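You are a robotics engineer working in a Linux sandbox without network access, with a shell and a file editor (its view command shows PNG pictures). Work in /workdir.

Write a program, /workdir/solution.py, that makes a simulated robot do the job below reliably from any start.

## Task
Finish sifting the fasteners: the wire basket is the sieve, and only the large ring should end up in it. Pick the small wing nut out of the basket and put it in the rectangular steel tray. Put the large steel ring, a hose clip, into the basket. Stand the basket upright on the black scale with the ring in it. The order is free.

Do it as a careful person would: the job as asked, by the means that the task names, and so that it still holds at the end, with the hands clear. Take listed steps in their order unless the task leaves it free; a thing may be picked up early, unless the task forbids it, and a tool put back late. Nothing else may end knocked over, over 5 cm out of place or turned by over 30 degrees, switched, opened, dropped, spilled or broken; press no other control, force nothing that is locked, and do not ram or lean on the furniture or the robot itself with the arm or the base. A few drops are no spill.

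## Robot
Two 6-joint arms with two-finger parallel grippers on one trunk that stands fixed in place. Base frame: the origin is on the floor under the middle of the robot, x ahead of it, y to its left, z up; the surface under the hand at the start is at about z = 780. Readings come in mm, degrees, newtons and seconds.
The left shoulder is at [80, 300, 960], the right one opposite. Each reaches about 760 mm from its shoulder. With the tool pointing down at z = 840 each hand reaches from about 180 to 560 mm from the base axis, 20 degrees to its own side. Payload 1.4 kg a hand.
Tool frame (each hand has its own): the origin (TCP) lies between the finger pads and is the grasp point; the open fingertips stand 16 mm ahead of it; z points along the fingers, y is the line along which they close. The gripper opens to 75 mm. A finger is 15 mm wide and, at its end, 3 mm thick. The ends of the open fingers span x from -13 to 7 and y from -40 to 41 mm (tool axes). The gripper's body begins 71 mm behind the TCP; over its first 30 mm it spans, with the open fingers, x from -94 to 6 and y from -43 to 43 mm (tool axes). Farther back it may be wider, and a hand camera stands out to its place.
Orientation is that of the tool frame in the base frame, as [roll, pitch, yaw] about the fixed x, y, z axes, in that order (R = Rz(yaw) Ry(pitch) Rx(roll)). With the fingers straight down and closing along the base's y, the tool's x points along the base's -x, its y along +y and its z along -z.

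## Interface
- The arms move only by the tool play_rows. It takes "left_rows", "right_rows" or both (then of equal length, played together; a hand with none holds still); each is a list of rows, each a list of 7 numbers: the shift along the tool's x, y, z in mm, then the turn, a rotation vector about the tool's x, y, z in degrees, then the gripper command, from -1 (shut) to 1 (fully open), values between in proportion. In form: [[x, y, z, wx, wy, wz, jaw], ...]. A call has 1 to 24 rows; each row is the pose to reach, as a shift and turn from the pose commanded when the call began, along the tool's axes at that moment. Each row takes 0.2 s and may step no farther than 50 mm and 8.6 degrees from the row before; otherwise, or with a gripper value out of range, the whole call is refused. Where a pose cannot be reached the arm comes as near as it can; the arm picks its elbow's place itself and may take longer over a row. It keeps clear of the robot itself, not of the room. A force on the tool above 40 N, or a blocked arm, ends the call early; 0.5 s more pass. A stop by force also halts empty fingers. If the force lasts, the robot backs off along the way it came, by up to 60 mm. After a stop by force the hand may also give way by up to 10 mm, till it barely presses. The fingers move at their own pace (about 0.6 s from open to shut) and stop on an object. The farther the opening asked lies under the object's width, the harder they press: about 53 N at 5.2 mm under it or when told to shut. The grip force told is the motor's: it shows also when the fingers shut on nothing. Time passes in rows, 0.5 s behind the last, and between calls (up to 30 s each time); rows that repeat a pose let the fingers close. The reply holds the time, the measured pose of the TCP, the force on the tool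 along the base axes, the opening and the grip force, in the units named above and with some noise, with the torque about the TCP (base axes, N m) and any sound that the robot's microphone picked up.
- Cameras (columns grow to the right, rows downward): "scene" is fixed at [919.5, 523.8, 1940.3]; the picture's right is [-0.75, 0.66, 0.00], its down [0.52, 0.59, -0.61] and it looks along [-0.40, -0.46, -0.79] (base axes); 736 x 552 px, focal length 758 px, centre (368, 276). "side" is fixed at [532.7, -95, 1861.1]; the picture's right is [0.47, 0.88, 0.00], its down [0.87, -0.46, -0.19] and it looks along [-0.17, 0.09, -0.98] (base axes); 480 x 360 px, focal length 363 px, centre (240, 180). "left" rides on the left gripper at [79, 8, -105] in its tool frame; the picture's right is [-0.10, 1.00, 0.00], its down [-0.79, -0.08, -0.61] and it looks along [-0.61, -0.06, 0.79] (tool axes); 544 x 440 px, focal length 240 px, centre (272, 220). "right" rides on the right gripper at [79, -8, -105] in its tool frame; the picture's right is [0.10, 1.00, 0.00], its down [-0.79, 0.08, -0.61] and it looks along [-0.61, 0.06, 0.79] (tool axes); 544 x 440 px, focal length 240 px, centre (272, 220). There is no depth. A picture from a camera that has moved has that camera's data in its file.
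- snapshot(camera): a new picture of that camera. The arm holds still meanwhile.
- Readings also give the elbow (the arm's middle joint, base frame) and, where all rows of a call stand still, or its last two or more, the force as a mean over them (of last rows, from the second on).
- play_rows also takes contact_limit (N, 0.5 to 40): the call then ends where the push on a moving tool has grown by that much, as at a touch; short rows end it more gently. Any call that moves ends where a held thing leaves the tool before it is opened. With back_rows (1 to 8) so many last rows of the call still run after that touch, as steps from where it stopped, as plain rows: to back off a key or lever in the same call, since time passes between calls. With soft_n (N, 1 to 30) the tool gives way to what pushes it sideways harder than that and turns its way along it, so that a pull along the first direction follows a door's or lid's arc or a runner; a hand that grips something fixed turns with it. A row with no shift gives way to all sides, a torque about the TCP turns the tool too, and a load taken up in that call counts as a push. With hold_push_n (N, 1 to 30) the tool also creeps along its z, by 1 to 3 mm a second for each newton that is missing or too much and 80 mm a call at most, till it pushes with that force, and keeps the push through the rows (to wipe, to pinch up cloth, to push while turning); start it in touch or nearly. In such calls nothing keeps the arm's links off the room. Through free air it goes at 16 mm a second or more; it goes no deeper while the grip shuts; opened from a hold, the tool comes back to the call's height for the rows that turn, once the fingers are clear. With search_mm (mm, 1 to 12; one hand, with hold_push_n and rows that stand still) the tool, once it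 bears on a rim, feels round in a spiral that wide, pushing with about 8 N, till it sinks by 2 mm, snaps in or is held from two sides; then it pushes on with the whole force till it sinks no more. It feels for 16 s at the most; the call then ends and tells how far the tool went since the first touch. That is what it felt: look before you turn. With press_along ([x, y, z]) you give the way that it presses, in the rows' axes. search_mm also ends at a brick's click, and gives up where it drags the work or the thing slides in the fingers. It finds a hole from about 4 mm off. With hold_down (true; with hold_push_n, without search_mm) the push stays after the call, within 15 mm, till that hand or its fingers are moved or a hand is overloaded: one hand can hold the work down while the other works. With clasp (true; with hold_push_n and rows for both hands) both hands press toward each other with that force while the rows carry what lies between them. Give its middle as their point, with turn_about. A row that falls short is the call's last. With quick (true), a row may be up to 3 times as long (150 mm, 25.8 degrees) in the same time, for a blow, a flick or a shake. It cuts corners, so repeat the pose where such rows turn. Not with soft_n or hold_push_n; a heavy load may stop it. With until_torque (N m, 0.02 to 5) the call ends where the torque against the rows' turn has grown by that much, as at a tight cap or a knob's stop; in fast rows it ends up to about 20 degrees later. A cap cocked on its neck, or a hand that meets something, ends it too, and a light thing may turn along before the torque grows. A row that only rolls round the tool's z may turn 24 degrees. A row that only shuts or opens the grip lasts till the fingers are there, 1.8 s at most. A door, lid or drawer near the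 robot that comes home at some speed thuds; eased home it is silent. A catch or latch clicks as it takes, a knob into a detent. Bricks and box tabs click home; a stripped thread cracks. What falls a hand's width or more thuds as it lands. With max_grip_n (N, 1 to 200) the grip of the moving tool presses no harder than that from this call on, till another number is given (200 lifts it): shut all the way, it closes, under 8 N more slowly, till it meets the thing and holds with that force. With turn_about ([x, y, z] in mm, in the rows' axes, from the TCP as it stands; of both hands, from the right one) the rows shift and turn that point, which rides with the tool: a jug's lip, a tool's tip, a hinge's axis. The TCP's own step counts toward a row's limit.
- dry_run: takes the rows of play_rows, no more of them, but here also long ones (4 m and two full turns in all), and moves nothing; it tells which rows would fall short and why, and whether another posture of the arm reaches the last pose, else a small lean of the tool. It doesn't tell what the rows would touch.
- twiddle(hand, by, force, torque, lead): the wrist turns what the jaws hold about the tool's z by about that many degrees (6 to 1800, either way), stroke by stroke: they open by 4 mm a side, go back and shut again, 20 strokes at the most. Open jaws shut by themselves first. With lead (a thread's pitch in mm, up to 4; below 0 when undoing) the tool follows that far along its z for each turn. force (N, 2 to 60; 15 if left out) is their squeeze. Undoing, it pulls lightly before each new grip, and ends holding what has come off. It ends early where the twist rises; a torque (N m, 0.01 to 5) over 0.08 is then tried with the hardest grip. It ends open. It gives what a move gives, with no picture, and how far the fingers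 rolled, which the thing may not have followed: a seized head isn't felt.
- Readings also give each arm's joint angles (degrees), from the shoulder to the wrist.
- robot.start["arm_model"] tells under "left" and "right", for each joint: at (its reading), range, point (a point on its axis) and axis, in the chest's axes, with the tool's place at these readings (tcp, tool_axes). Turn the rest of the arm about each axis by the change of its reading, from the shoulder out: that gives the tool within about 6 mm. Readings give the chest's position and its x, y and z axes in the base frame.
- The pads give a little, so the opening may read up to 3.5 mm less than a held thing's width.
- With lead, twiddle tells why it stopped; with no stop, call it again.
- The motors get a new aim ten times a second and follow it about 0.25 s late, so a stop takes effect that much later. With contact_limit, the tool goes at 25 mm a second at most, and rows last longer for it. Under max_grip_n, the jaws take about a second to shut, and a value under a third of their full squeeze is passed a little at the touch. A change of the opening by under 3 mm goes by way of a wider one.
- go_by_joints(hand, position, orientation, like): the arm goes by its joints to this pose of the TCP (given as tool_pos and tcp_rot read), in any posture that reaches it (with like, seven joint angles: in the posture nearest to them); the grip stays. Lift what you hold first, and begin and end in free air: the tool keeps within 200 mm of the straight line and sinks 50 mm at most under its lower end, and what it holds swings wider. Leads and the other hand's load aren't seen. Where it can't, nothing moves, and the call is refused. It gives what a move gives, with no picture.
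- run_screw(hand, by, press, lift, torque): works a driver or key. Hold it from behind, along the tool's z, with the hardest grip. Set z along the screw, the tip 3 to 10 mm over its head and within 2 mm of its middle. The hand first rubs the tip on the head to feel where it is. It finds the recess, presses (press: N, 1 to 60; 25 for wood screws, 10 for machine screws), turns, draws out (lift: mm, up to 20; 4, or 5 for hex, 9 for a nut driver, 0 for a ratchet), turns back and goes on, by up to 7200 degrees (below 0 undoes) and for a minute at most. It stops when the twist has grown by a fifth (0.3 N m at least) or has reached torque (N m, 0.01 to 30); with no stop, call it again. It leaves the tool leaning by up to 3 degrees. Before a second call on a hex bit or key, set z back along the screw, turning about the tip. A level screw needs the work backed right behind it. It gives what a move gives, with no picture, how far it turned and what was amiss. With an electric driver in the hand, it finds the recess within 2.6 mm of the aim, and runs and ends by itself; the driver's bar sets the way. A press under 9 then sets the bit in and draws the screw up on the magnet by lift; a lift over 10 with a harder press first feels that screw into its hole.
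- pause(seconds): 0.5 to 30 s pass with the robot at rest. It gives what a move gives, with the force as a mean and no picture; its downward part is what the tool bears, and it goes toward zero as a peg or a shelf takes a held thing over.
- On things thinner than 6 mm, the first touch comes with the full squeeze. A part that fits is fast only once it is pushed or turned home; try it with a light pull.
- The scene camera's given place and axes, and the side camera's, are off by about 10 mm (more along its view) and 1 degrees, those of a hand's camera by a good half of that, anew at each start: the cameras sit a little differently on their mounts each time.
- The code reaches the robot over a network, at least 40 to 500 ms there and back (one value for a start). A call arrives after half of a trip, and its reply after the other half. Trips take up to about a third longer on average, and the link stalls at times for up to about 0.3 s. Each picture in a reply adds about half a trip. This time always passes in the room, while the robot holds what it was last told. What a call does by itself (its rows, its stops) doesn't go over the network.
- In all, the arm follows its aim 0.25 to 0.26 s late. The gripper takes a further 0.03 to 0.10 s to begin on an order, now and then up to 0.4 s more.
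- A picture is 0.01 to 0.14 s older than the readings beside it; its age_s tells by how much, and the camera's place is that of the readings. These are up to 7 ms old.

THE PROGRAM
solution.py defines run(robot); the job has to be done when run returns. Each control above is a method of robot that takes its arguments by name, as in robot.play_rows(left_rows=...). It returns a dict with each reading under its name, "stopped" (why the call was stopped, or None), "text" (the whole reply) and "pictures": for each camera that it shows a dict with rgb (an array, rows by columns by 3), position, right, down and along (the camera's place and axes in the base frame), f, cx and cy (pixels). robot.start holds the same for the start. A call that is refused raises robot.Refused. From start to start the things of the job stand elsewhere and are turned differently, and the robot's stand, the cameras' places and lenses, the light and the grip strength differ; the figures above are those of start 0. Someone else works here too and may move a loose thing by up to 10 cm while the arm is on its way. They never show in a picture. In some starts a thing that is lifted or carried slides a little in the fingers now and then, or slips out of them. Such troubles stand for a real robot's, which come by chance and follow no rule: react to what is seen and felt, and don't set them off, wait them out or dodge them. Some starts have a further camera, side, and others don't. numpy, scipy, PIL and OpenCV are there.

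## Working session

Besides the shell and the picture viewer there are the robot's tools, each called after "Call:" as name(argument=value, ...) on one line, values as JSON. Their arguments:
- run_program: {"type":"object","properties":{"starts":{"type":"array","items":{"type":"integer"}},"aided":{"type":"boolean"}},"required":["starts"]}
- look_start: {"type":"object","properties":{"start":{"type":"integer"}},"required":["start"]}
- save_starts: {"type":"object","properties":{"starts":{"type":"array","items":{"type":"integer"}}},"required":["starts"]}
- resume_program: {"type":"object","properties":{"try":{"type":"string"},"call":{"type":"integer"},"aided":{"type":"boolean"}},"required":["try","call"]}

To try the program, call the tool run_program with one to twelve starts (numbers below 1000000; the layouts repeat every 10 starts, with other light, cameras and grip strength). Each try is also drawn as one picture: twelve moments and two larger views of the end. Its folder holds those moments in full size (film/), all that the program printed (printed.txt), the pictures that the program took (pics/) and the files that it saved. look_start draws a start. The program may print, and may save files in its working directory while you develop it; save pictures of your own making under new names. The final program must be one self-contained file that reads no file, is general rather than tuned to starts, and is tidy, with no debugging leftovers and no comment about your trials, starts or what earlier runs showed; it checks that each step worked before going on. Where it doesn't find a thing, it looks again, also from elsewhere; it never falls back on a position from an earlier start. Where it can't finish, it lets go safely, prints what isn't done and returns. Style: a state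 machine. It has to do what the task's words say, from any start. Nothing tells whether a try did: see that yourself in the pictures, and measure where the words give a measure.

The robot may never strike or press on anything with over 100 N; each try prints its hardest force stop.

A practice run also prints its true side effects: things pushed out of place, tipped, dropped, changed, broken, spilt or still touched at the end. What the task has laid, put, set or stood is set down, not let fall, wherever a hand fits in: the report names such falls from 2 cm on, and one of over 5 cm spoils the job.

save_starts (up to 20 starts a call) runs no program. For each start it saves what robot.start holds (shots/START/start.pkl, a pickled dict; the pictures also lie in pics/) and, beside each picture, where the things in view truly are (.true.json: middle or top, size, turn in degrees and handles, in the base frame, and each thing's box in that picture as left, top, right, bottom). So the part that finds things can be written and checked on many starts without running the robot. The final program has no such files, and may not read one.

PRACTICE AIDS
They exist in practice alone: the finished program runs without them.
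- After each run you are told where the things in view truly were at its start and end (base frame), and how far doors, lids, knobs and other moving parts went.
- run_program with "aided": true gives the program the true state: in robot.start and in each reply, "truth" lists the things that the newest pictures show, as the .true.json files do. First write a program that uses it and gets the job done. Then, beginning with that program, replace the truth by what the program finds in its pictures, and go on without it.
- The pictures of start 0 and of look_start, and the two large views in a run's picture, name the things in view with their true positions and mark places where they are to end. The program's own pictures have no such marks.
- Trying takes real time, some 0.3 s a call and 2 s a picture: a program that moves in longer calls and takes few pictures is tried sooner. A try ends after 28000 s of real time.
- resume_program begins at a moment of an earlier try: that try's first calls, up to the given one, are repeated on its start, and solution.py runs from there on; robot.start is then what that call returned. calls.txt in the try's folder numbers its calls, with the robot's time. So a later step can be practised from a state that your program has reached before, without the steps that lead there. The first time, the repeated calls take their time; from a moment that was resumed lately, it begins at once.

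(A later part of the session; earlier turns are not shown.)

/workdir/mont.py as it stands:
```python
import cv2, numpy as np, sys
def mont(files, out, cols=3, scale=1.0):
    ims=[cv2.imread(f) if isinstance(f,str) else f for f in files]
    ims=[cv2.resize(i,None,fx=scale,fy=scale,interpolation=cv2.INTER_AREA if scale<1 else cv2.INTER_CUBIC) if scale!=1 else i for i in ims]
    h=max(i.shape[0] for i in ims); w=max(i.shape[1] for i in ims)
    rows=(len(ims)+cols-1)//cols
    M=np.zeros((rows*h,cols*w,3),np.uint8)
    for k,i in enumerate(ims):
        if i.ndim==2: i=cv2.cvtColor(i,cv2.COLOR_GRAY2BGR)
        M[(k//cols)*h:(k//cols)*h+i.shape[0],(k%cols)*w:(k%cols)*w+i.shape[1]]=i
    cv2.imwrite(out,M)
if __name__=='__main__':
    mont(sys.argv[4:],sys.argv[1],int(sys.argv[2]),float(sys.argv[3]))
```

Call:
run_program(starts=[0], aided=true)

```text
start 0: the program ran to its end; ended at 32 s after 29 calls; force stops 0; side effects: none; picture: runs/002_start0/film.png
truly, at the start (base frame, mm): wing nut middle [450.0, -50.0, 798.0], turned -90.0 degrees; drain tray middle [501.0, -278.0, 791.0], turned 10.0 degrees; hose clip middle [322.0, -34.0, 786.0], turned -12.0 degrees; wire basket middle [450.0, -50.0, 811.0], turned -90.0 degrees; parts scale pan top [488.0, 170.0, 798.0], turned -90.0 degrees; parts scale tare button middle [384.0, 115.0, 799.0], slid to -0.0 (shut 0.0, open 2.0); parts scale middle [470.0, 170.0, 789.0], turned -90.0 degrees
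truly, at the end (base frame, mm): wing nut middle [450.0, -50.0, 798.0], turned -90.0 degrees; drain tray middle [501.0, -278.0, 791.0], turned 10.0 degrees; hose clip middle [322.0, -34.0, 786.0], turned -12.0 degrees; wire basket middle [450.0, -50.0, 811.0], turned -90.0 degrees; parts scale pan top [488.0, 170.0, 798.0], turned -90.0 degrees; parts scale middle [470.0, 170.0, 789.0], turned -90.0 degrees; parts scale tare button middle [384.0, 115.0, 799.0], slid to -0.0 (shut 0.0, open 2.0); rusty flat bar middle [818.0, -290.0, 785.0], turned -152.0 degrees; sooty piston middle [695.0, 400.0, 819.0], turned -50.0 degrees; pale bristled brush middle [843.0, -324.0, 841.0], turned 54.0 degrees; cylinder barrel middle [871.0, -164.0, 843.0], turned -90.0 degrees; smallest gear middle [830.0, 106.0, 825.0], turned -62.0 degrees; small gear middle [830.0, 107.0, 812.0], turned -85.0 degrees; gudgeon pin middle [690.0, 460.0, 805.0], turned -90.0 degrees; largest gear middle [825.0, 110.0, 786.0], turned -80.0 degrees; large gear middle [831.0, 109.0, 799.0], turned -40.0 degrees
truly, parts that move: parts scale tare button slides from 0 (shut) to 2 (open) mm: -0 at the start, -0 to -0 on the way, -0 at the end
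: [305.5, 298.1, 1032.2]
left_tcp_rot: [-179.7, 0.0, 179.5]
left_force: [-0.4, 0.4, 0.3]
left_mean force: [-0.27, -0.16, 0.31]
left_moment: [-0.02, -0.01, 0.02]
left_opening: 75.0
left_grip_force: 0.0
left_joint angles: [0.3, 4.9, 0.0, 87.6, 87.5, 89.7, -0.2]
left_elbow: [102.1, 300.1, 1223.0]
right_tool_pos: [397.7, -47.2, 952.7]
right_tcp_rot: [179.3, 0.5, 179.9]
right_force: [-6.2, -2.6, -2.7]
right_mean force: [-6.89, -4.05, -3.08]
right_moment: [0.04, -0.05, -0.03]
right_opening: 75.0
right_grip_force: 0.0
right_joint angles: [33.4, 45.0, 0.0, 48.1, 86.2, 89.7, 33.5]
right_elbow: [233.2, -186.0, 1147.1]
right joints allow a turn about the tool's z of: [80.0, -20.0]
chest position: [-0.1, -0.1, 960.2]
chest axes: [[1.0, 0.0, 0.0], [0.0, 1.0, 0.0], [0.0, 0.0, 1.0]]
taken
t 4.6 cmd [450, -50, 890] err [-0.1  3.5  2.8] [ 0.7 -0.6 -0.2] F [-7.1, -3.9, -1.3] [30.2, 61.0, 0.0, 32.4, 85.8, 89.7, 30.4] 75.0 None []
t 9.0 cmd [450, -50, 890] err [-0.5 -2.5 -5.6] [-0.7  1.  -0.5] F [7.1, 4.7, 1.4] [36.7, 56.6, 0.0, 42.9, 81.7, 89.9, -52.7] 75.0 None []
t 11.7 cmd [450, -50, 870] err [-1.9 -2.  -5.9] [-0.8  1.  -0.3] F [-2.0, -2.1, -0.9] [37.0, 56.0, 0.0, 48.6, 76.7, 90.0, -52.7] 37.9 None []
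t 13.8 cmd [450, -50, 870] err [-1.6 -2.  -5.7] [-0.7  1.  -0.2] F [1.1, 0.3, -0.1] [36.9, 56.0, 0.0, 48.6, 76.7, 89.9, -52.9] 0.0 None []
t 15.5 cmd [450, 0, 870] err [ 3.8 -7.1  0.8] [ 1.1 -1.1  0.3] F [-7.1, -7.0, -1.9] [40.5, 67.9, 0.0, 23.9, 86.7, 89.9, -49.8] 75.0 None []
t 17.2 cmd [480, -20, 870] err [-26.   12.3   0.6] [ 0.9 -2.2 38.9] F [-8.0, -5.3, 0.0] [40.1, 68.5, 0.0, 22.7, 86.5, 90.0, -43.8] 75.0 None []
t 18.6 cmd [500, -50, 870] err [-44.4  38.5  -0.7] [ 0.  -2.5 80.9] F [3.5, 2.5, -0.6] [39.5, 68.6, 0.0, 22.7, 86.4, 89.9, -41.4] 75.0 None []
t 21.3 cmd [322, -34, 880] err [  84.8 -153.5   -7.8] [-0.2 -0.4 80.1] F [4.2, 2.0, -0.7] [23.8, 28.5, 0.0, 93.6, 57.5, 90.1, -56.3] 75.0 None []
t 24.3 cmd [322, -34, 830] err [  82.5 -151.9    8. ] [ 0.2 -0.1 51.7] F [3.1, 1.3, 0.3] [24.5, 22.6, 0.0, 111.0, 46.3, 89.8, -117.2] 75.0 None []
t 26.4 cmd [322, -34, 900] err [  79.2 -152.9    5.6] [ 0.1 -0.  51.8] F [-0.1, 0.0, -2.2] [24.5, 16.3, 0.0, 103.0, 60.7, 89.8, -117.3] 75.0 None []
t 28.8 cmd [500, -278, 900] err [44.2 89.5 16.3] [ -1.4  -2.2 101.2] F [-13.9, -3.6, -2.8] [18.0, 58.5, 0.0, 31.7, 87.4, 90.0, -83.2] 75.0 None []
t 32.0 cmd [480, 170, 900] err [-1.   2.2  2.9] [-0.5 -0.4  0.1] F [-6.8, 2.0, -1.6] [15.3, 51.6, 0.0, 47.8, 80.1, 89.6, 15.3] 75.0 None []
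```

```bash
cd /workdir; ls runs/002_start0 runs/002_start0/pics | head -70 | tr '\n' ' '; head -28 runs/002_start0/printed.txt; cat runs/002_start0/calls.txt | cut -c1-200 | head -30; python3 mont.py view/a.png 3 1.0 $(ls runs/002_start0/pics/*right.png | head -7 | tail -6)
```

```text
runs/002_start0: calls.txt film film.png log.pkl pics printed.txt solution.py  runs/002_start0/pics: 000_left.json 000_left.png 000_right.json 000_right.png 000_scene.json 000_scene.png 000_side.json 000_side.png 002_right.json 002_right.png 004_right.json 004_right.png 005_scene.json 005_scene.png 007_right.json 007_right.png 008_scene.json 008_scene.png 009_side.json 009_side.png 011_right.json 011_right.png 013_right.json 013_right.png 016_right.json 016_right.png 018_right.json 018_right.png 020_right.json 020_right.png 023_right.json 023_right.png 025_right.json 025_right.png 028_right.json 028_right.png 030_right.json 030_right.png 033_left.json 033_left.png ['Refused', 'start']
t 2.5 cmd [400, -50, 950] err [-2.3  2.8  2.7] [ 0.7 -0.5 -0.1] F [-6.2, -2.6, -2.7] [33.4, 45.0, 0.0, 48.1, 86.2, 89.7, 33.5] 75.0 None []
time_s: 2.5
left_tool_pos: [305.5, 298.1, 1032.2]
left_tcp_rot: [-179.7, 0.0, 179.5]
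left_force: [-0.4, 0.4, 0.3]
left_mean force: [-0.27, -0.16, 0.31]
left_moment: [-0.02, -0.01, 0.02]
left_opening: 75.0
left_grip_force: 0.0
left_joint angles: [0.3, 4.9, 0.0, 87.6, 87.5, 89.7, -0.2]
left_elbow: [102.1, 300.1, 1223.0]
right_tool_pos: [397.7, -47.2, 952.7]
right_tcp_rot: [179.3, 0.5, 179.9]
right_force: [-6.2, -2.6, -2.7]
right_mean force: [-6.89, -4.05, -3.08]
right_moment: [0.04, -0.05, -0.03]
right_opening: 75.0
right_grip_force: 0.0
right_joint angles: [33.4, 45.0, 0.0, 48.1, 86.2, 89.7, 33.5]
right_elbow: [233.2, -186.0, 1147.1]
right joints allow a turn about the tool's z of: [80.0, -20.0]
chest position: [-0.1, -0.1, 960.2]
chest axes: [[1.0, 0.0, 0.0], [0.0, 1.0, 0.0], [0.0, 0.0, 1.0]]
taken
t 4.6 cmd [450, -50, 890] err [-0.1  3.5  2.8] [ 0.7 -0.6 -0.2] F [-7.1, -3.9, -1.3] [30.2, 61.0, 0.0, 32.4, 85.8, 89.7, 30.4] 75.0 None []
t 9.0 cmd [450, -50, 890] err [-0.5 -2.5 -5.6] [-0.7  1.  -0.5] F [7.1, 4.7, 1.4] [36.7, 56.6, 0.0, 42.9, 81.7, 89.9, -52.7] 75.0 None []
t 11.7 cmd [450, -50, 870] err [-1.9 -2.  -5.9] [-0.8  1.  -0.3] F [-2.0, -2.1, -0.9] [37.0, 56.0, 0.0, 48.6, 76.7, 90.0, -52.7] 37.9 None []
1 2.5 s play_rows
2 2.7 s snapshot
3 4.6 s play_rows
4 4.8 s snapshot
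5 5.1 s snapshot
6 9.0 s play_rows
7 9.4 s snapshot
8 9.7 s snapshot
9 10.1 s snapshot
10 11.7 s play_rows
11 12.0 s snapshot
12 13.8 s play_rows
13 14.1 s snapshot
14 15.5 s play_rows
15 15.7 s snapshot
16 17.2 s play_rows
17 17.4 s snapshot
18 18.6 s play_rows
19 18.8 s snapshot
20 21.3 s play_rows
21 21.5 s snapshot
22 24.3 s play_rows
23 24.5 s snapshot
24 26.4 s play_rows
25 26.6 s snapshot
26 28.8 s play_rows
27 29.0 s snapshot
28 32.0 s play_rows
29 32.2 s snapshot
```

View /workdir/view/a.png

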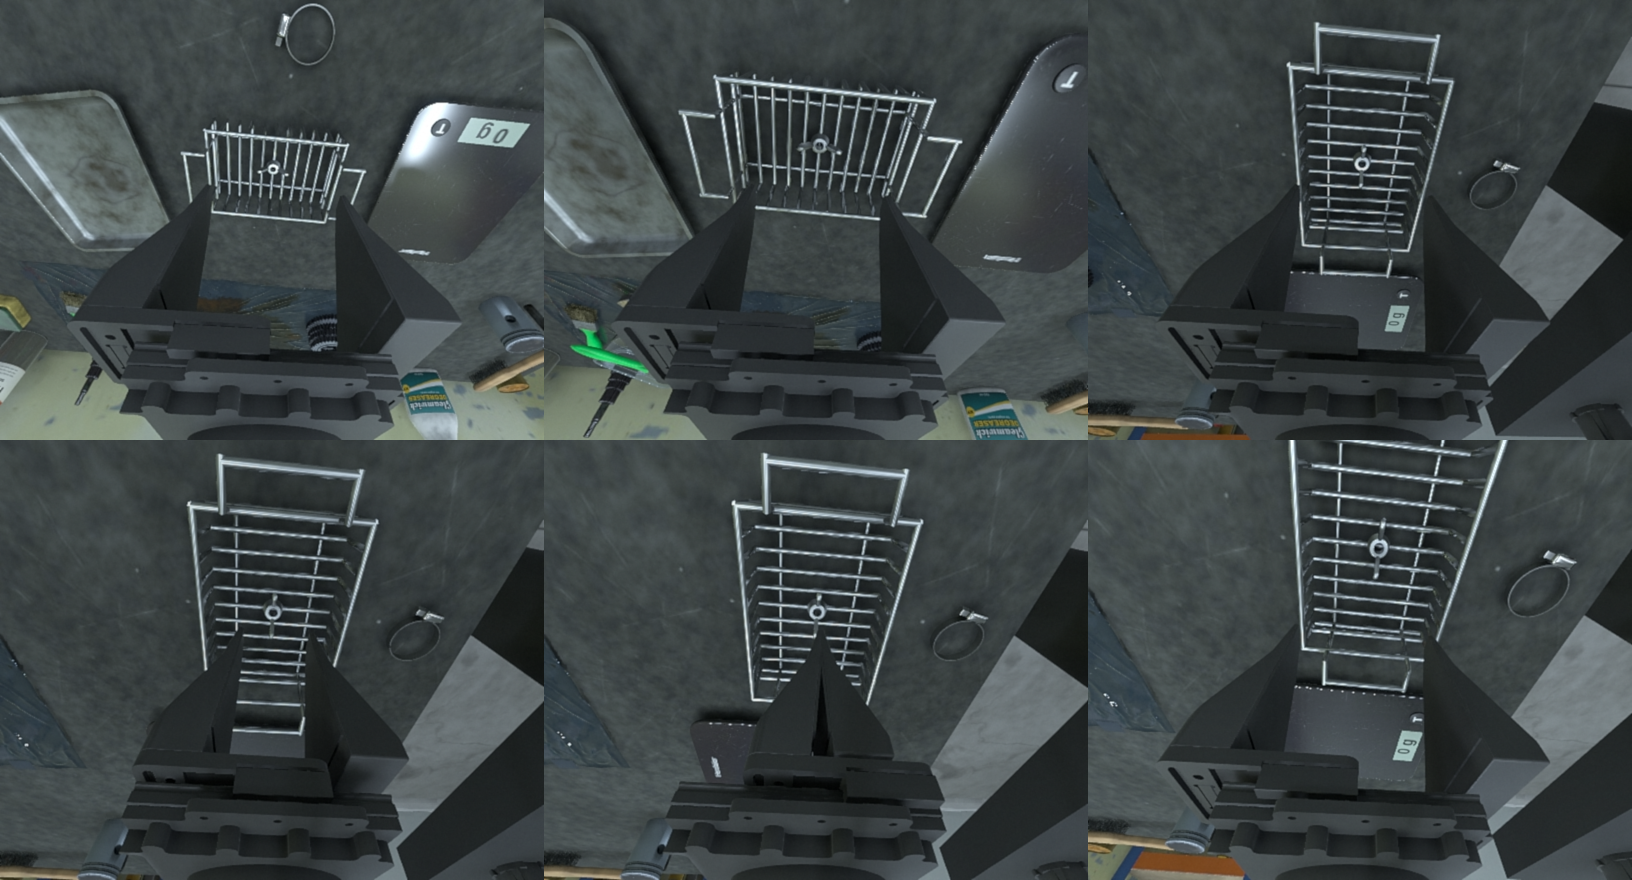

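```bash
cd /workdir; python3 -c "
import cv2
from mont import mont
P='runs/002_start0/pics/'
a=cv2.imread(P+'004_right.png')[55:245,125:425]
b=cv2.imread(P+'016_right.png')[0:270,180:500]
c=cv2.imread(P+'011_right.png')[0:300,170:460]
d=cv2.imread(P+'008_scene.png')[150:400,200:460]
mont([a,b,c,d],'view/a.png',2,2.8)
"
```

```text
(no output)
```

View /workdir/view/a.png

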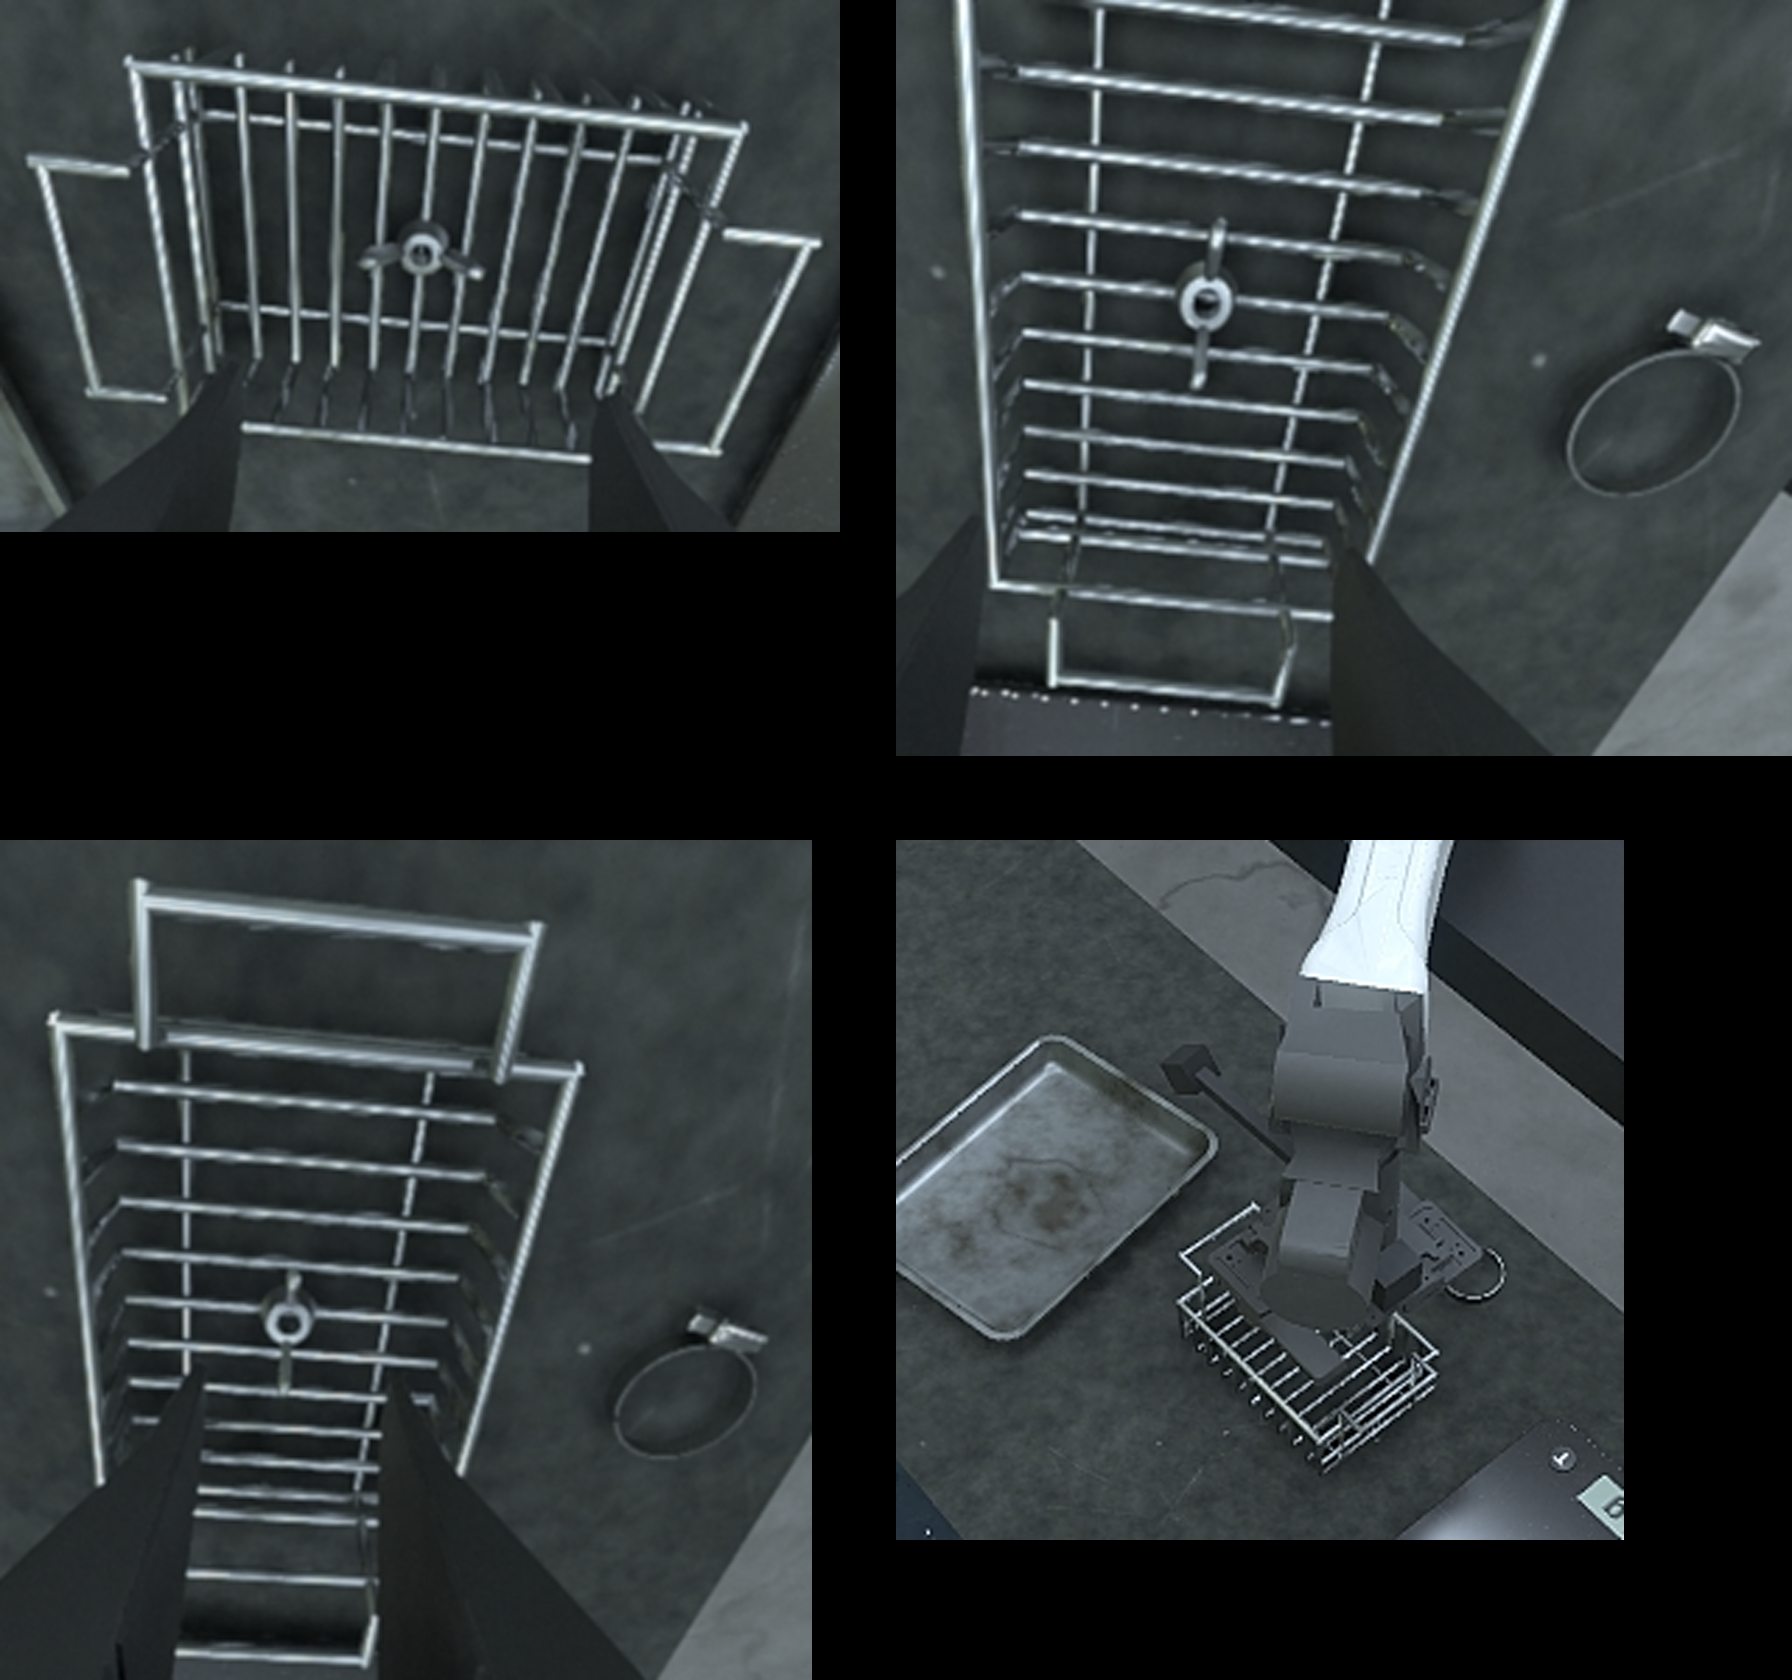

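```bash
cd /workdir; cat > kin.py <<'E'
import numpy as np, cv2
from scipy.spatial.transform import Rotation

def rot(axis, deg):
    return Rotation.from_euler(axis, deg, degrees=True).as_matrix()

def frame(R=np.eye(3), p=(0, 0, 0)):
    T = np.eye(4); T[:3, :3] = R; T[:3, 3] = p
    return T

inv = np.linalg.inv
def apply(T, pts):
    return np.asarray(pts, float) @ T[:3, :3].T + T[:3, 3]
def rotvec(R): return Rotation.from_matrix(R[:3, :3]).as_rotvec(degrees=True)
def from_rotvec(w): return Rotation.from_rotvec(w, degrees=True).as_matrix()

FOOT = {'left': np.array([60., 300, 960]), 'right': np.array([60., -300, 960])}
UPPER, FORE, KINK, WRIST, HAND = 264.0, 252.25, 13.77, 74.1, np.array([44.1, 0, 166.2])

def joints_of(side, T):
    w = apply(T, -HAND) - FOOT[side]
    a = np.degrees(np.arctan2(w[1], w[0]))
    M = rot('z', -a) @ T[:3, :3]
    th = np.degrees(np.arctan2(M[0, 2], M[2, 2])) % 360
    s = np.degrees(np.arcsin(np.clip(-M[1, 2], -1, 1)))
    r = np.degrees(np.arctan2(M[1, 0], M[1, 1]))
    out = np.hypot(w[0], w[1]) - 20 - WRIST * np.sin(np.radians(th))
    up = w[2] - WRIST * np.cos(np.radians(th))
    c = (out ** 2 + up ** 2 - UPPER ** 2 - FORE ** 2) / (2 * UPPER * FORE)
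    if abs(c) > 1: return None
    b = np.arccos(c)
    sh = np.degrees(np.arctan2(out, up) - np.arctan2(FORE * np.sin(b), UPPER + FORE * c))
    el = np.degrees(b) + KINK
    return np.array([a, sh, el, th - sh - el, s, r])

def pose_of(side, q):
    a, sh, el, wr, s, r = q
    ang = np.radians([sh, sh + el - KINK, sh + el + wr]); L = np.array([UPPER, FORE, WRIST])
    w = FOOT[side] + rot('z', a) @ [20 + L @ np.sin(ang), 0, L @ np.cos(ang)]
    R = rot('z', a) @ rot('y', sh + el + wr) @ rot('x', s) @ rot('z', r)
    return frame(R, w + R @ HAND)

def margin(side, T):
    q = joints_of(side, T)
    if q is None: return -99
    return min(q[2] - 24, 170 - q[2], 88 - abs(q[3]), 88 - abs(q[4]), 118 - abs(q[5]), 118 - q[1], q[1] + 40)

def down(yaw, pitch=0, roll=0):
    return rot('z', yaw) @ rot('y', 180 - pitch) @ rot('x', roll)

def read_pose(r, h):
    return frame(Rotation.from_euler('xyz', r[h + '_tcp_rot'], degrees=True).as_matrix(), r[h + '_tool_pos'])
E
cat > probe.py <<'E'
import pickle
def run(robot):
    last = robot.start
    tr = {t['name']: t for t in (last['truth']['things'] if isinstance(last['truth'], dict) else last['truth'])}
    cmd = {h: read_pose(last, h) for h in ('left', 'right')}
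    log = []
    def strip(r): return {k: v for k, v in r.items() if k not in ('text',)}
    def move(h, T, jaw, step=40, hold=1):
        nonlocal last
        T0 = cmd[h]
        q0, q1 = joints_of(h, T0), joints_of(h, T)
        D = inv(T0) @ T
        n = int(max(np.linalg.norm(D[:3, 3]) / step, np.linalg.norm(rotvec(D)) / 7, 1)) + 1
        Ts = [pose_of(h, q0 + (q1 - q0) * k / n) for k in range(1, n + 1)] + [T] * hold
        while Ts:
            part, Ts = Ts[:24], Ts[24:]
            rows = [[*map(float, (inv(cmd[h]) @ X)[:3, 3]), *map(float, rotvec(inv(cmd[h]) @ X)), jaw] for X in part]
            last = robot.play_rows(**{h + '_rows': rows})
            cmd[h] = part[-1]
            if last['stopped']: print('STOP', last['stopped']); cmd[h] = read_pose(last, h); break
        log.append(('move', h, T, strip(last)))
    def snap(c, tag):
        r = robot.snapshot(camera=c); log.append(('snap', c, tag, strip(r)))
    def reach(h, p, yaw, pitch, roll=0):
        p = np.array(p, float)
        a = np.arctan2(*(p - FOOT[h])[1::-1]); n = np.array([-np.sin(a), np.cos(a), 0])
        for lean in range(0, 50, 2):
            T = frame(from_rotvec(-n * lean) @ down(yaw, pitch, roll), p)
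            if margin(h, T) > 6: return T
        raise RuntimeError(str((h, p, yaw)))
    B = np.array(tr['wire basket']['centre'][:2] + [0]); C = np.array(tr['hose clip']['centre'][:2] + [0])
    Y = np.array(tr['drain tray']['centre'][:2] + [0]); S = np.array(tr['parts scale']['centre'][:2] + [0])
    park = {'left': frame(down(0), [230, 400, 1000]), 'right': frame(down(0), [230, -400, 1000])}
    for h in park: move(h, park[h], 1)
    snap('scene', 'park')
    for h, sg in (('right', 1), ('left', -1)):
        for d, yaw, pitch, jaw in (([0, 0, 950], 0, 10, 1), ([0, 0, 890], 0, 20, 1), ([20, 20 * sg, 885], 45 * sg, 10, 1), ([0, 30 * sg, 885], 90 * sg, 20, 0), ([0, -20 * sg, 880], 90 * sg, 30, 0), ([-40, 0, 885], 0, 45, 1)):
            move(h, reach(h, B + d, yaw, pitch), jaw); snap(h, 'basket')
        move(h, reach(h, C + [0, 0, 900], 30 * sg, 10), 1); snap(h, 'ring')
        move(h, reach(h, C + [0, 0, 870], 90 * sg, 15), 1); snap(h, 'ring')
        G = Y if h == 'right' else S
        move(h, reach(h, G + [40, 0, 950], 0, 10), 1); snap(h, 'goal')
        move(h, reach(h, G + [-30, 0, 860], 0, 10), 1); snap(h, 'goal')
        move(h, cmd[h], -1, hold=4); snap(h, 'shut')
        move(h, park[h], 1)
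    if tr['hose clip']['centre'][0] == 322:
        move('right', frame(down(0), [350, -40, 900]), 1)
        move('left', reach('left', [370, 100, 900], -90, 45), 1); snap('left', 'finger')
        move('right', frame(down(0), [350, -10, 900]), -1, hold=4); snap('left', 'finger')
        move('right', frame(down(90), [370, -70, 900]), 0, hold=4); snap('left', 'finger')
    pickle.dump(log, open('log.pkl', 'wb'))
E
python3 -c "
from kin import *
import pickle
for s in (0,1):
  d=pickle.load(open(f'shots/{s}/start.pkl','rb'))
  for h in ('left','right'):
    T=read_pose(d,h); q=joints_of(h,T); print(q.round(2), d[h+'_joint angles'], np.abs(pose_of(h,q)-T).max())
"
cat kin.py probe.py > solution.py
```

```text
[-0.24  4.83 87.63 87.53  0.3   0.16] [0.2, 4.9, 0.0, 87.6, 87.5, 89.7, -0.2] 1.7053025658242404e-13
[36.87  2.36 89.81 87.53 -0.4  36.77] [36.9, 2.3, 0.0, 89.9, 87.5, 89.6, 36.8] 8.526512829121202e-14
[ 0.25 26.61 93.19 59.7   0.3   0.25] [-0.3, 26.6, 0.0, 93.2, 59.7, 89.6, -0.3] 5.684341886080802e-14
[-0.28 26.83 93.24 59.83 -0.3  -0.18] [-0.3, 26.8, 0.0, 93.3, 59.8, 89.7, -0.2] 5.684341886080802e-14
```

Call:
run_program(starts=[0,3], aided=true)

```text
start 0: the program crashed; ended at 38 s after 27 calls; force stops 0; side effects: none; picture: runs/003_start0/film.png
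truly, at the start (base frame, mm): wing nut middle [450.0, -50.0, 798.0], turned -90.0 degrees; drain tray middle [501.0, -278.0, 791.0], turned 10.0 degrees; hose clip middle [322.0, -34.0, 786.0], turned -12.0 degrees; wire basket middle [450.0, -50.0, 811.0], turned -90.0 degrees; parts scale pan top [488.0, 170.0, 798.0], turned -90.0 degrees; parts scale tare button middle [384.0, 115.0, 799.0], slid to -0.0 (shut 0.0, open 2.0); parts scale middle [470.0, 170.0, 789.0], turned -90.0 degrees
truly, at the end (base frame, mm): wing nut middle [450.0, -50.0, 798.0], turned -90.0 degrees; drain tray middle [501.0, -278.0, 791.0], turned 10.0 degrees; hose clip middle [322.0, -34.0, 786.0], turned -12.0 degrees; wire basket middle [450.0, -50.0, 811.0], turned -90.0 degrees; parts scale pan top [488.0, 170.0, 798.0], turned -90.0 degrees; parts scale tare button middle [384.0, 115.0, 799.0], slid to -0.0 (shut 0.0, open 2.0); parts scale middle [470.0, 170.0, 789.0], turned -90.0 degrees; vice jaw middle [270.0, -790.0, 850.0], slid to 0.0 (shut 0.0, open 80.0); vice screw bar middle [195.0, -790.0, 826.0], turned to 0.0 degrees (shut 0.0, open 200.0)
truly, parts that move: parts scale tare button slides from 0 (shut) to 2 (open) mm: -0 at the start, -0 to -0 on the way, -0 at the end; vice jaw slides from 0 (shut) to 80 (open) mm: 0 at the start, 0 to 0 on the way, 0 at the end; vice screw bar turns from 0 (shut) to 200 (open) degrees: 0 at the start, 0 to 0 on the way, 0 at the end
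Traceback (most recent call last):
  File "solution.py", line 90, in run
    move(h, reach(h, B + d, yaw, pitch), jaw); snap(h, 'basket')
    ~~~~^^^^^^^^^^^^^^^^^^^^^^^^^^^^^^^^^^^^^
  File "solution.py", line 70, in move
    last = robot.play_rows(**{h + '_rows': rows})
Refused: row 12 steps farther than a row can; nothing moved

start 3: the program ran to its end; ended at 61 s after 49 calls; force stops 0; side effects: none; picture: runs/003_start3/film.png
truly, at the start (base frame, mm): wing nut middle [500.0, 50.0, 798.0], turned -90.0 degrees; drain tray middle [464.0, -224.0, 791.0], turned -166.0 degrees; hose clip middle [375.0, -16.0, 786.0], turned -85.0 degrees; wire basket middle [500.0, 50.0, 811.0], turned -90.0 degrees; parts scale pan top [538.0, 270.0, 798.0], turned -90.0 degrees; parts scale tare button middle [434.0, 215.0, 799.0], slid to -0.0 (shut 0.0, open 2.0); parts scale middle [520.0, 270.0, 789.0], turned -90.0 degrees; vice jaw middle [320.0, -690.0, 850.0], slid to 0.0 (shut 0.0, open 80.0); rag middle [708.0, -602.0, 783.0], its own corners [[597.0, -502.0, 783.0], [606.0, -706.0, 783.0], [811.0, -698.0, 783.0], [803.0, -494.0, 784.0]], 100% lying open
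truly, at the end (base frame, mm): wing nut middle [500.0, 50.0, 798.0], turned -90.0 degrees; drain tray middle [464.0, -224.0, 791.0], turned -166.0 degrees; hose clip middle [381.0, -65.0, 786.0], turned -71.0 degrees; wire basket middle [500.0, 50.0, 811.0], turned -90.0 degrees; parts scale pan top [538.0, 270.0, 798.0], turned -90.0 degrees; parts scale tare button middle [434.0, 215.0, 799.0], slid to -0.0 (shut 0.0, open 2.0); vice screw bar middle [245.0, -690.0, 826.0], turned to 0.0 degrees (shut 0.0, open 200.0); vice jaw middle [320.0, -690.0, 850.0], slid to 0.0 (shut 0.0, open 80.0); parts scale middle [520.0, 270.0, 789.0], turned -90.0 degrees
truly, parts that move: parts scale tare button slides from 0 (shut) to 2 (open) mm: -0 at the start, -0 to -0 on the way, -0 at the end; vice jaw slides from 0 (shut) to 80 (open) mm: 0 at the start, 0 to 0 on the way, 0 at the end; vice screw bar turns from 0 (shut) to 200 (open) degrees: 0 at the start, 0 to 0 on the way, 0 at the end
```

```bash
cd /workdir; python3 - <<'E'
s=open('probe.py').read()
s=s.replace("""        Ts = [pose_of(h, q0 + (q1 - q0) * k / n) for k in range(1, n + 1)] + [T] * hold
""","""        while True:
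            Ts = [pose_of(h, q0 + (q1 - q0) * k / n) for k in range(0, n + 1)]
            if all(np.linalg.norm((inv(a) @ b)[:3, 3]) < 45 and np.linalg.norm(rotvec(inv(a) @ b)) < 7 for a, b in zip(Ts, Ts[1:])): break
            n += 1
        Ts = Ts[1:] + [T] * hold
""").replace("Ts[:24], Ts[24:]","Ts[:14], Ts[14:]")
open('probe.py','w').write(s)
E
cat kin.py probe.py > solution.py
```

```text
(no output)
```

Call:
run_program(starts=[0,5,8], aided=true)

```text
start 0: the program ran to its end; ended at 92 s after 61 calls; force stops 0; side effects: none; picture: runs/004_start0/film.png
truly, at the start (base frame, mm): wing nut middle [450.0, -50.0, 798.0], turned -90.0 degrees; drain tray middle [501.0, -278.0, 791.0], turned 10.0 degrees; hose clip middle [322.0, -34.0, 786.0], turned -12.0 degrees; wire basket middle [450.0, -50.0, 811.0], turned -90.0 degrees; parts scale pan top [488.0, 170.0, 798.0], turned -90.0 degrees; parts scale tare button middle [384.0, 115.0, 799.0], slid to -0.0 (shut 0.0, open 2.0); parts scale middle [470.0, 170.0, 789.0], turned -90.0 degrees
truly, at the end (base frame, mm): wing nut middle [450.0, -50.0, 798.0], turned -90.0 degrees; drain tray middle [501.0, -278.0, 791.0], turned 10.0 degrees; hose clip middle [322.0, -34.0, 786.0], turned -12.0 degrees; wire basket middle [450.0, -50.0, 811.0], turned -90.0 degrees; parts scale pan top [488.0, 170.0, 798.0], turned -90.0 degrees; parts scale tare button middle [384.0, 115.0, 799.0], slid to -0.0 (shut 0.0, open 2.0); parts scale middle [470.0, 170.0, 789.0], turned -90.0 degrees; sooty piston middle [695.0, 400.0, 819.0], turned -50.0 degrees
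truly, parts that move: parts scale tare button slides from 0 (shut) to 2 (open) mm: -0 at the start, -0 to -0 on the way, -0 at the end; vice jaw slides from 0 (shut) to 80 (open) mm: 0 at the start, 0 to 0 on the way, 0 at the end; vice screw bar turns from 0 (shut) to 200 (open) degrees: 0 at the start, 0 to 0 on the way, 0 at the end

start 5: the program ran to its end; ended at 70 s after 53 calls; force stops 0; side effects: none; picture: runs/004_start5/film.png
truly, at the start (base frame, mm): wing nut middle [400.0, 0.0, 798.0], turned -90.0 degrees; drain tray middle [438.0, -259.0, 791.0], turned -97.0 degrees; hose clip middle [252.0, 161.0, 786.0], turned -22.0 degrees; wire basket middle [400.0, 0.0, 811.0], turned -90.0 degrees; parts scale pan top [438.0, 220.0, 798.0], turned -90.0 degrees; parts scale tare button middle [334.0, 165.0, 799.0], slid to -0.0 (shut 0.0, open 2.0); parts scale middle [420.0, 220.0, 789.0], turned -90.0 degrees; rusty flat bar middle [768.0, -240.0, 785.0], turned -152.0 degrees; pale bristled brush middle [793.0, -274.0, 841.0], turned 54.0 degrees; dark bristled brush middle [815.0, -401.0, 786.0], turned 163.0 degrees; rag middle [608.0, -652.0, 783.0], its own corners [[497.0, -552.0, 783.0], [506.0, -756.0, 783.0], [711.0, -748.0, 783.0], [703.0, -544.0, 784.0]], 100% lying open
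truly, at the end (base frame, mm): wing nut middle [400.0, 0.0, 798.0], turned -90.0 degrees; drain tray middle [438.0, -259.0, 791.0], turned -97.0 degrees; hose clip middle [287.0, 94.0, 786.0], turned 7.0 degrees; wire basket middle [400.0, 0.0, 811.0], turned -90.0 degrees; parts scale pan top [438.0, 220.0, 798.0], turned -90.0 degrees; parts scale tare button middle [334.0, 165.0, 799.0], slid to -0.0 (shut 0.0, open 2.0); parts scale middle [420.0, 220.0, 789.0], turned -90.0 degrees; vice jaw middle [220.0, -740.0, 850.0], slid to 0.0 (shut 0.0, open 80.0); vice screw bar middle [145.0, -740.0, 826.0], turned to 0.0 degrees (shut 0.0, open 200.0)
truly, parts that move: parts scale tare button slides from 0 (shut) to 2 (open) mm: -0 at the start, -0 to -0 on the way, -0 at the end; vice jaw slides from 0 (shut) to 80 (open) mm: 0 at the start, 0 to 0 on the way, 0 at the end; vice screw bar turns from 0 (shut) to 200 (open) degrees: 0 at the start, 0 to 0 on the way, 0 at the end

start 8: the program ran to its end; ended at 66 s after 52 calls; force stops 0; side effects: none; picture: runs/004_start8/film.png
truly, at the start (base frame, mm): wing nut middle [500.0, -50.0, 798.0], turned -90.0 degrees; drain tray middle [442.0, -304.0, 791.0], turned -1.0 degrees; hose clip middle [391.0, -117.0, 786.0], turned 132.0 degrees; wire basket middle [500.0, -50.0, 811.0], turned -90.0 degrees; parts scale pan top [538.0, 170.0, 798.0], turned -90.0 degrees; parts scale tare button middle [434.0, 115.0, 799.0], slid to -0.0 (shut 0.0, open 2.0); parts scale middle [520.0, 170.0, 789.0], turned -90.0 degrees
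truly, at the end (base frame, mm): wing nut middle [500.0, -50.0, 798.0], turned -90.0 degrees; drain tray middle [506.0, -265.0, 791.0], turned -1.0 degrees; hose clip middle [391.0, -117.0, 786.0], turned 132.0 degrees; wire basket middle [500.0, -50.0, 811.0], turned -90.0 degrees; parts scale pan top [538.0, 170.0, 798.0], turned -90.0 degrees; parts scale tare button middle [434.0, 115.0, 799.0], slid to -0.0 (shut 0.0, open 2.0); parts scale middle [520.0, 170.0, 789.0], turned -90.0 degrees; vice jaw middle [320.0, -790.0, 850.0], slid to 0.0 (shut 0.0, open 80.0); vice screw bar middle [245.0, -790.0, 826.0], turned to 0.0 degrees (shut 0.0, open 200.0)
truly, parts that move: parts scale tare button slides from 0 (shut) to 2 (open) mm: -0 at the start, -0 to -0 on the way, -0 at the end; vice jaw slides from 0 (shut) to 80 (open) mm: 0 at the start, 0 to 0 on the way, 0 at the end; vice screw bar turns from 0 (shut) to 200 (open) degrees: 0 at the start, 0 to 0 on the way, 0 at the end
```

```bash
cd /workdir; cat > ld.py <<'E'
import pickle, numpy as np, cv2
def snaps(run):
    return [(c,tag,r) for k,c,tag,r in pickle.load(open(f'runs/{run}/log.pkl','rb')) if k=='snap']
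def bgr(p): return np.ascontiguousarray(p['rgb'][:,:,::-1])
E
python3 -c "
from ld import *; from mont import mont; from kin import *
S=snaps('004_start0')
mont([bgr(r['pictures'][c]) for c,t,r in S if t in('finger','shut')]+[bgr(r['pictures'][c]) for c,t,r in S if t in('ring')][1:2],'view/a.png',3,1)
np.set_printoptions(suppress=True,linewidth=150)
prev={}
for k,h,T,r in pickle.load(open('runs/004_start0/log.pkl','rb')):
    if k=='move' and h=='right':
        q=joints_of(h,T); qm=joints_of(h,read_pose(r,h))
        print((q-prev.get(h,q)).round(0),(qm-q).round(2),(read_pose(r,h)-T)[:3,3].round(1),r[h+'_force']); prev[h]=q
"
```

```text
[0. 0. 0. 0. 0. 0.] [-0.01  0.28  0.06 -0.02  0.26  0.19] [-0.3 -0.6 -1. ] [2.0, -0.8, 1.4]
[ 57.  53. -61.  -3.   5.  56.] [ 0.21 -0.39 -0.61  0.6  -0.24 -0.13] [-1.7  1.7  5.7] [-6.3, -3.7, -1.8]
[  2.  -8.  29. -26.   6.   1.] [-0.11  0.85 -1.08  1.   -0.48 -0.15] [-0.3  0.3 -1.9] [5.3, 3.5, 0.7]
[ -0.  20. -35.  22. -13. -43.] [-0.01 -0.96  0.72 -0.5   0.18  0.11] [ 0.8 -0.1  4.8] [-6.4, -4.0, -1.4]
[  0. -13.  23. -12. -14. -43.] [-0.28  0.79 -0.26  0.25  0.08  0.18] [ 0.6 -2.6 -5.2] [5.1, 3.7, 1.4]
[ -9. -10.  19. -12. -10.  -7.] [-0.    0.98 -0.66  0.25  0.51  0.26] [ 1.4 -0.9 -4.7] [5.3, 1.5, 0.4]
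[ 18. -17.  32. -36.  56.  95.] [-0.23  0.75 -0.07 -0.13 -0.34 -0.25] [ 0.4 -0.9 -5. ] [3.7, 2.9, -0.8]
[  1.   7. -23.  42. -27. -19.] [-0.13 -0.12 -0.09 -0.04  0.24  0.35] [ 1.5 -0.3  1.1] [0.2, -0.3, -1.2]
[  1.  -1.   9.  -9. -13. -58.] [-0.26  0.44  0.13  0.12  0.01  0.01] [-0.2 -2.6 -3.3] [-2.1, -3.3, -1.0]
[-43.  27. -62.  32.  11.  46.] [-0.01 -0.99  0.78 -0.5  -0.24 -0.25] [-0.2  0.4  4.6] [-2.4, 0.7, -0.3]
[  0. -15.  46. -27.   0.   0.] [-0.12  0.6   0.23  0.07 -0.07 -0.11] [-2.6 -0.9 -5. ] [5.7, 0.2, -0.3]
[0. 0. 0. 0. 0. 0.] [-0.1   0.58  0.26  0.06 -0.08 -0.19] [-2.7 -0.8 -5. ] [2.3, -0.4, -1.3]
[-28. -43.  22.  31.  -1. -28.] [ 0.49  0.48 -0.56 -0.27  0.28  0.39] [ 3.8 -0.5  0.5] [1.2, 0.4, 1.2]
[ 63.  43. -31. -12.   0.  63.] [ 0.   -0.59  0.11  0.68 -0.4  -0.3 ] [-2.9 -1.   4. ] [-3.4, -3.5, -0.8]
[ 3.  5. -8.  3.  0.  3.] [-0.06 -0.52 -0.07  0.11 -0.25 -0.26] [0.1 0.3 4. ] [-4.2, -3.9, -0.3]
[  1.  -7.  12.  -4.  -0. -89.] [-0.22  0.9  -0.47  0.2  -0.03  0.08] [ 1.1 -0.8 -3.9] [3.2, 2.1, -0.4]
```

View /workdir/view/a.png

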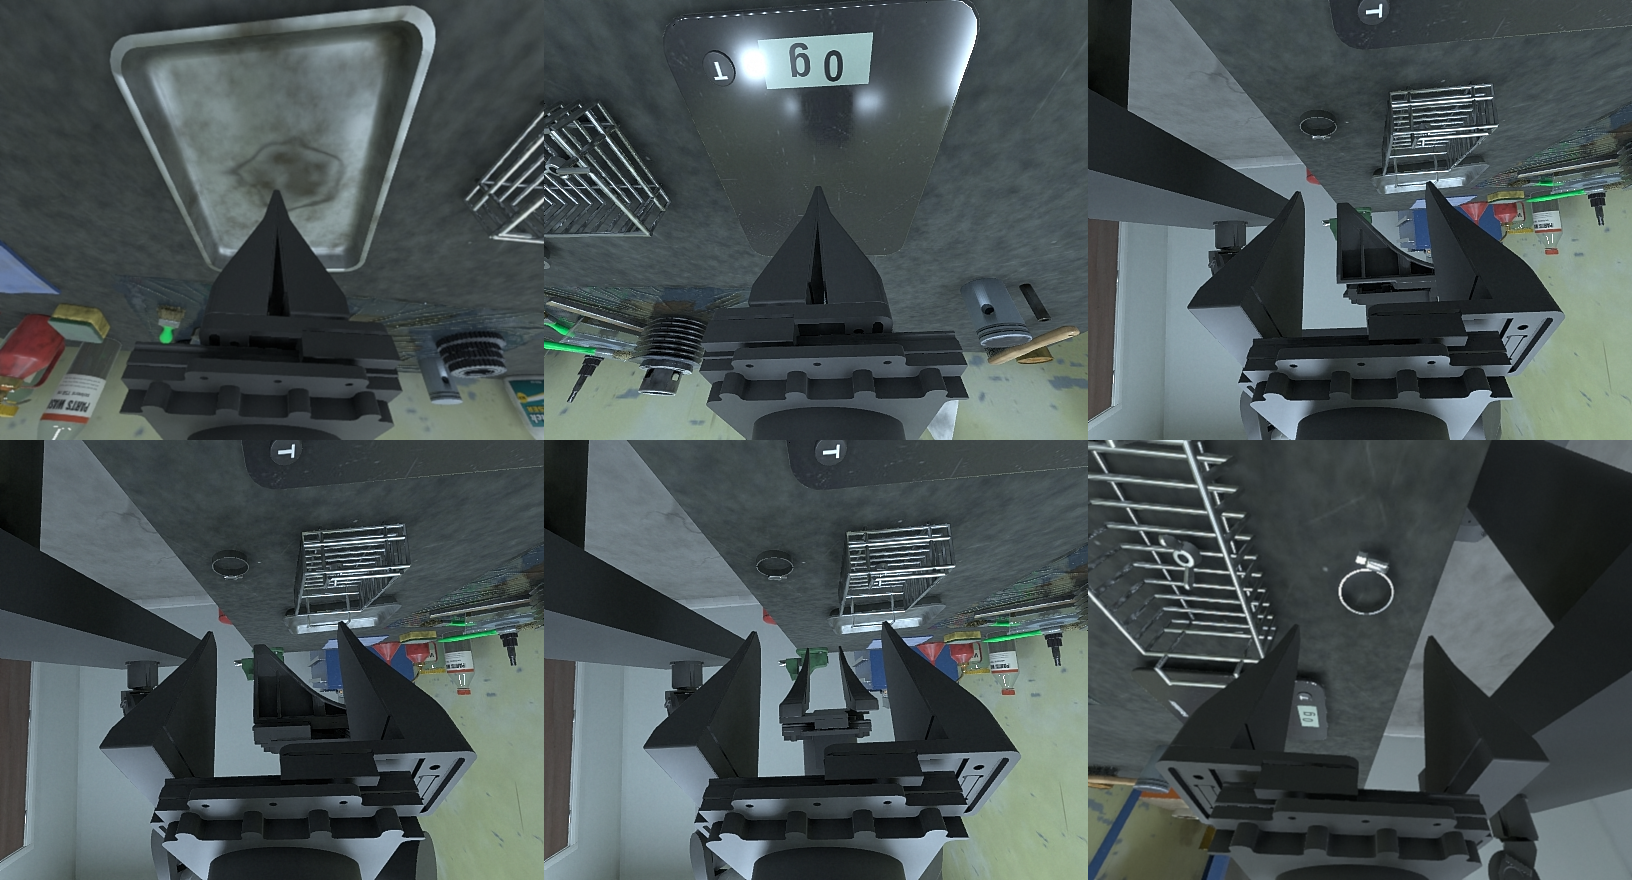

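```bash
cd /workdir; cat > t1.py <<'E'
from ld import *; from mont import mont; from kin import *
def camT(p): return frame(np.array([p['right'],p['down'],p['along']]).T,p['position'])
def proj(p,T,P):
    c=apply(inv(T),P); return c[...,:2]/c[...,2:]*p['f']+[p['cx']-.5,p['cy']-.5]
S=[r for c,t,r in snaps('004_start0') if t=='finger']
out=[]
for r,mode in ((S[1],0),(S[2],1)):
    p=r['pictures']['left']; T=read_pose(r,'right')
    u,v=np.meshgrid(np.arange(-110,50,.25) if mode==0 else np.arange(-80,80,.25),np.arange(-90,50,.25))
    P=np.stack([u,0*u+2,v],-1) if mode==0 else np.stack([0*u,u,v],-1)
    uv=proj(p,camT(p),apply(T,P)).astype(np.float32)
    im=cv2.remap(bgr(p),uv[...,0],uv[...,1],cv2.INTER_CUBIC)
    im=(255*(im/255.)**.6).astype(np.uint8)
    im[::40,::4]=(0,255,255); im[::4,::40]=(0,255,255)
    out.append(im)
mont(out,'view/a.png',2)
E
python3 t1.py
```

```text
Traceback (most recent call last):
  File "/workdir/t1.py", line 8, in <module>
    p=r['pictures']['left']; T=read_pose(r,'right')
                               ~~~~~~~~~^^^^^^^^^^^
  File "/workdir/kin.py", line 52, in read_pose
    return frame(Rotation.from_euler('xyz', r[h + '_tcp_rot'], degrees=True).as_matrix(), r[h + '_tool_pos'])
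                                            ~^^^^^^^^^^^^^^^^
KeyError: 'right_tcp_rot'
```

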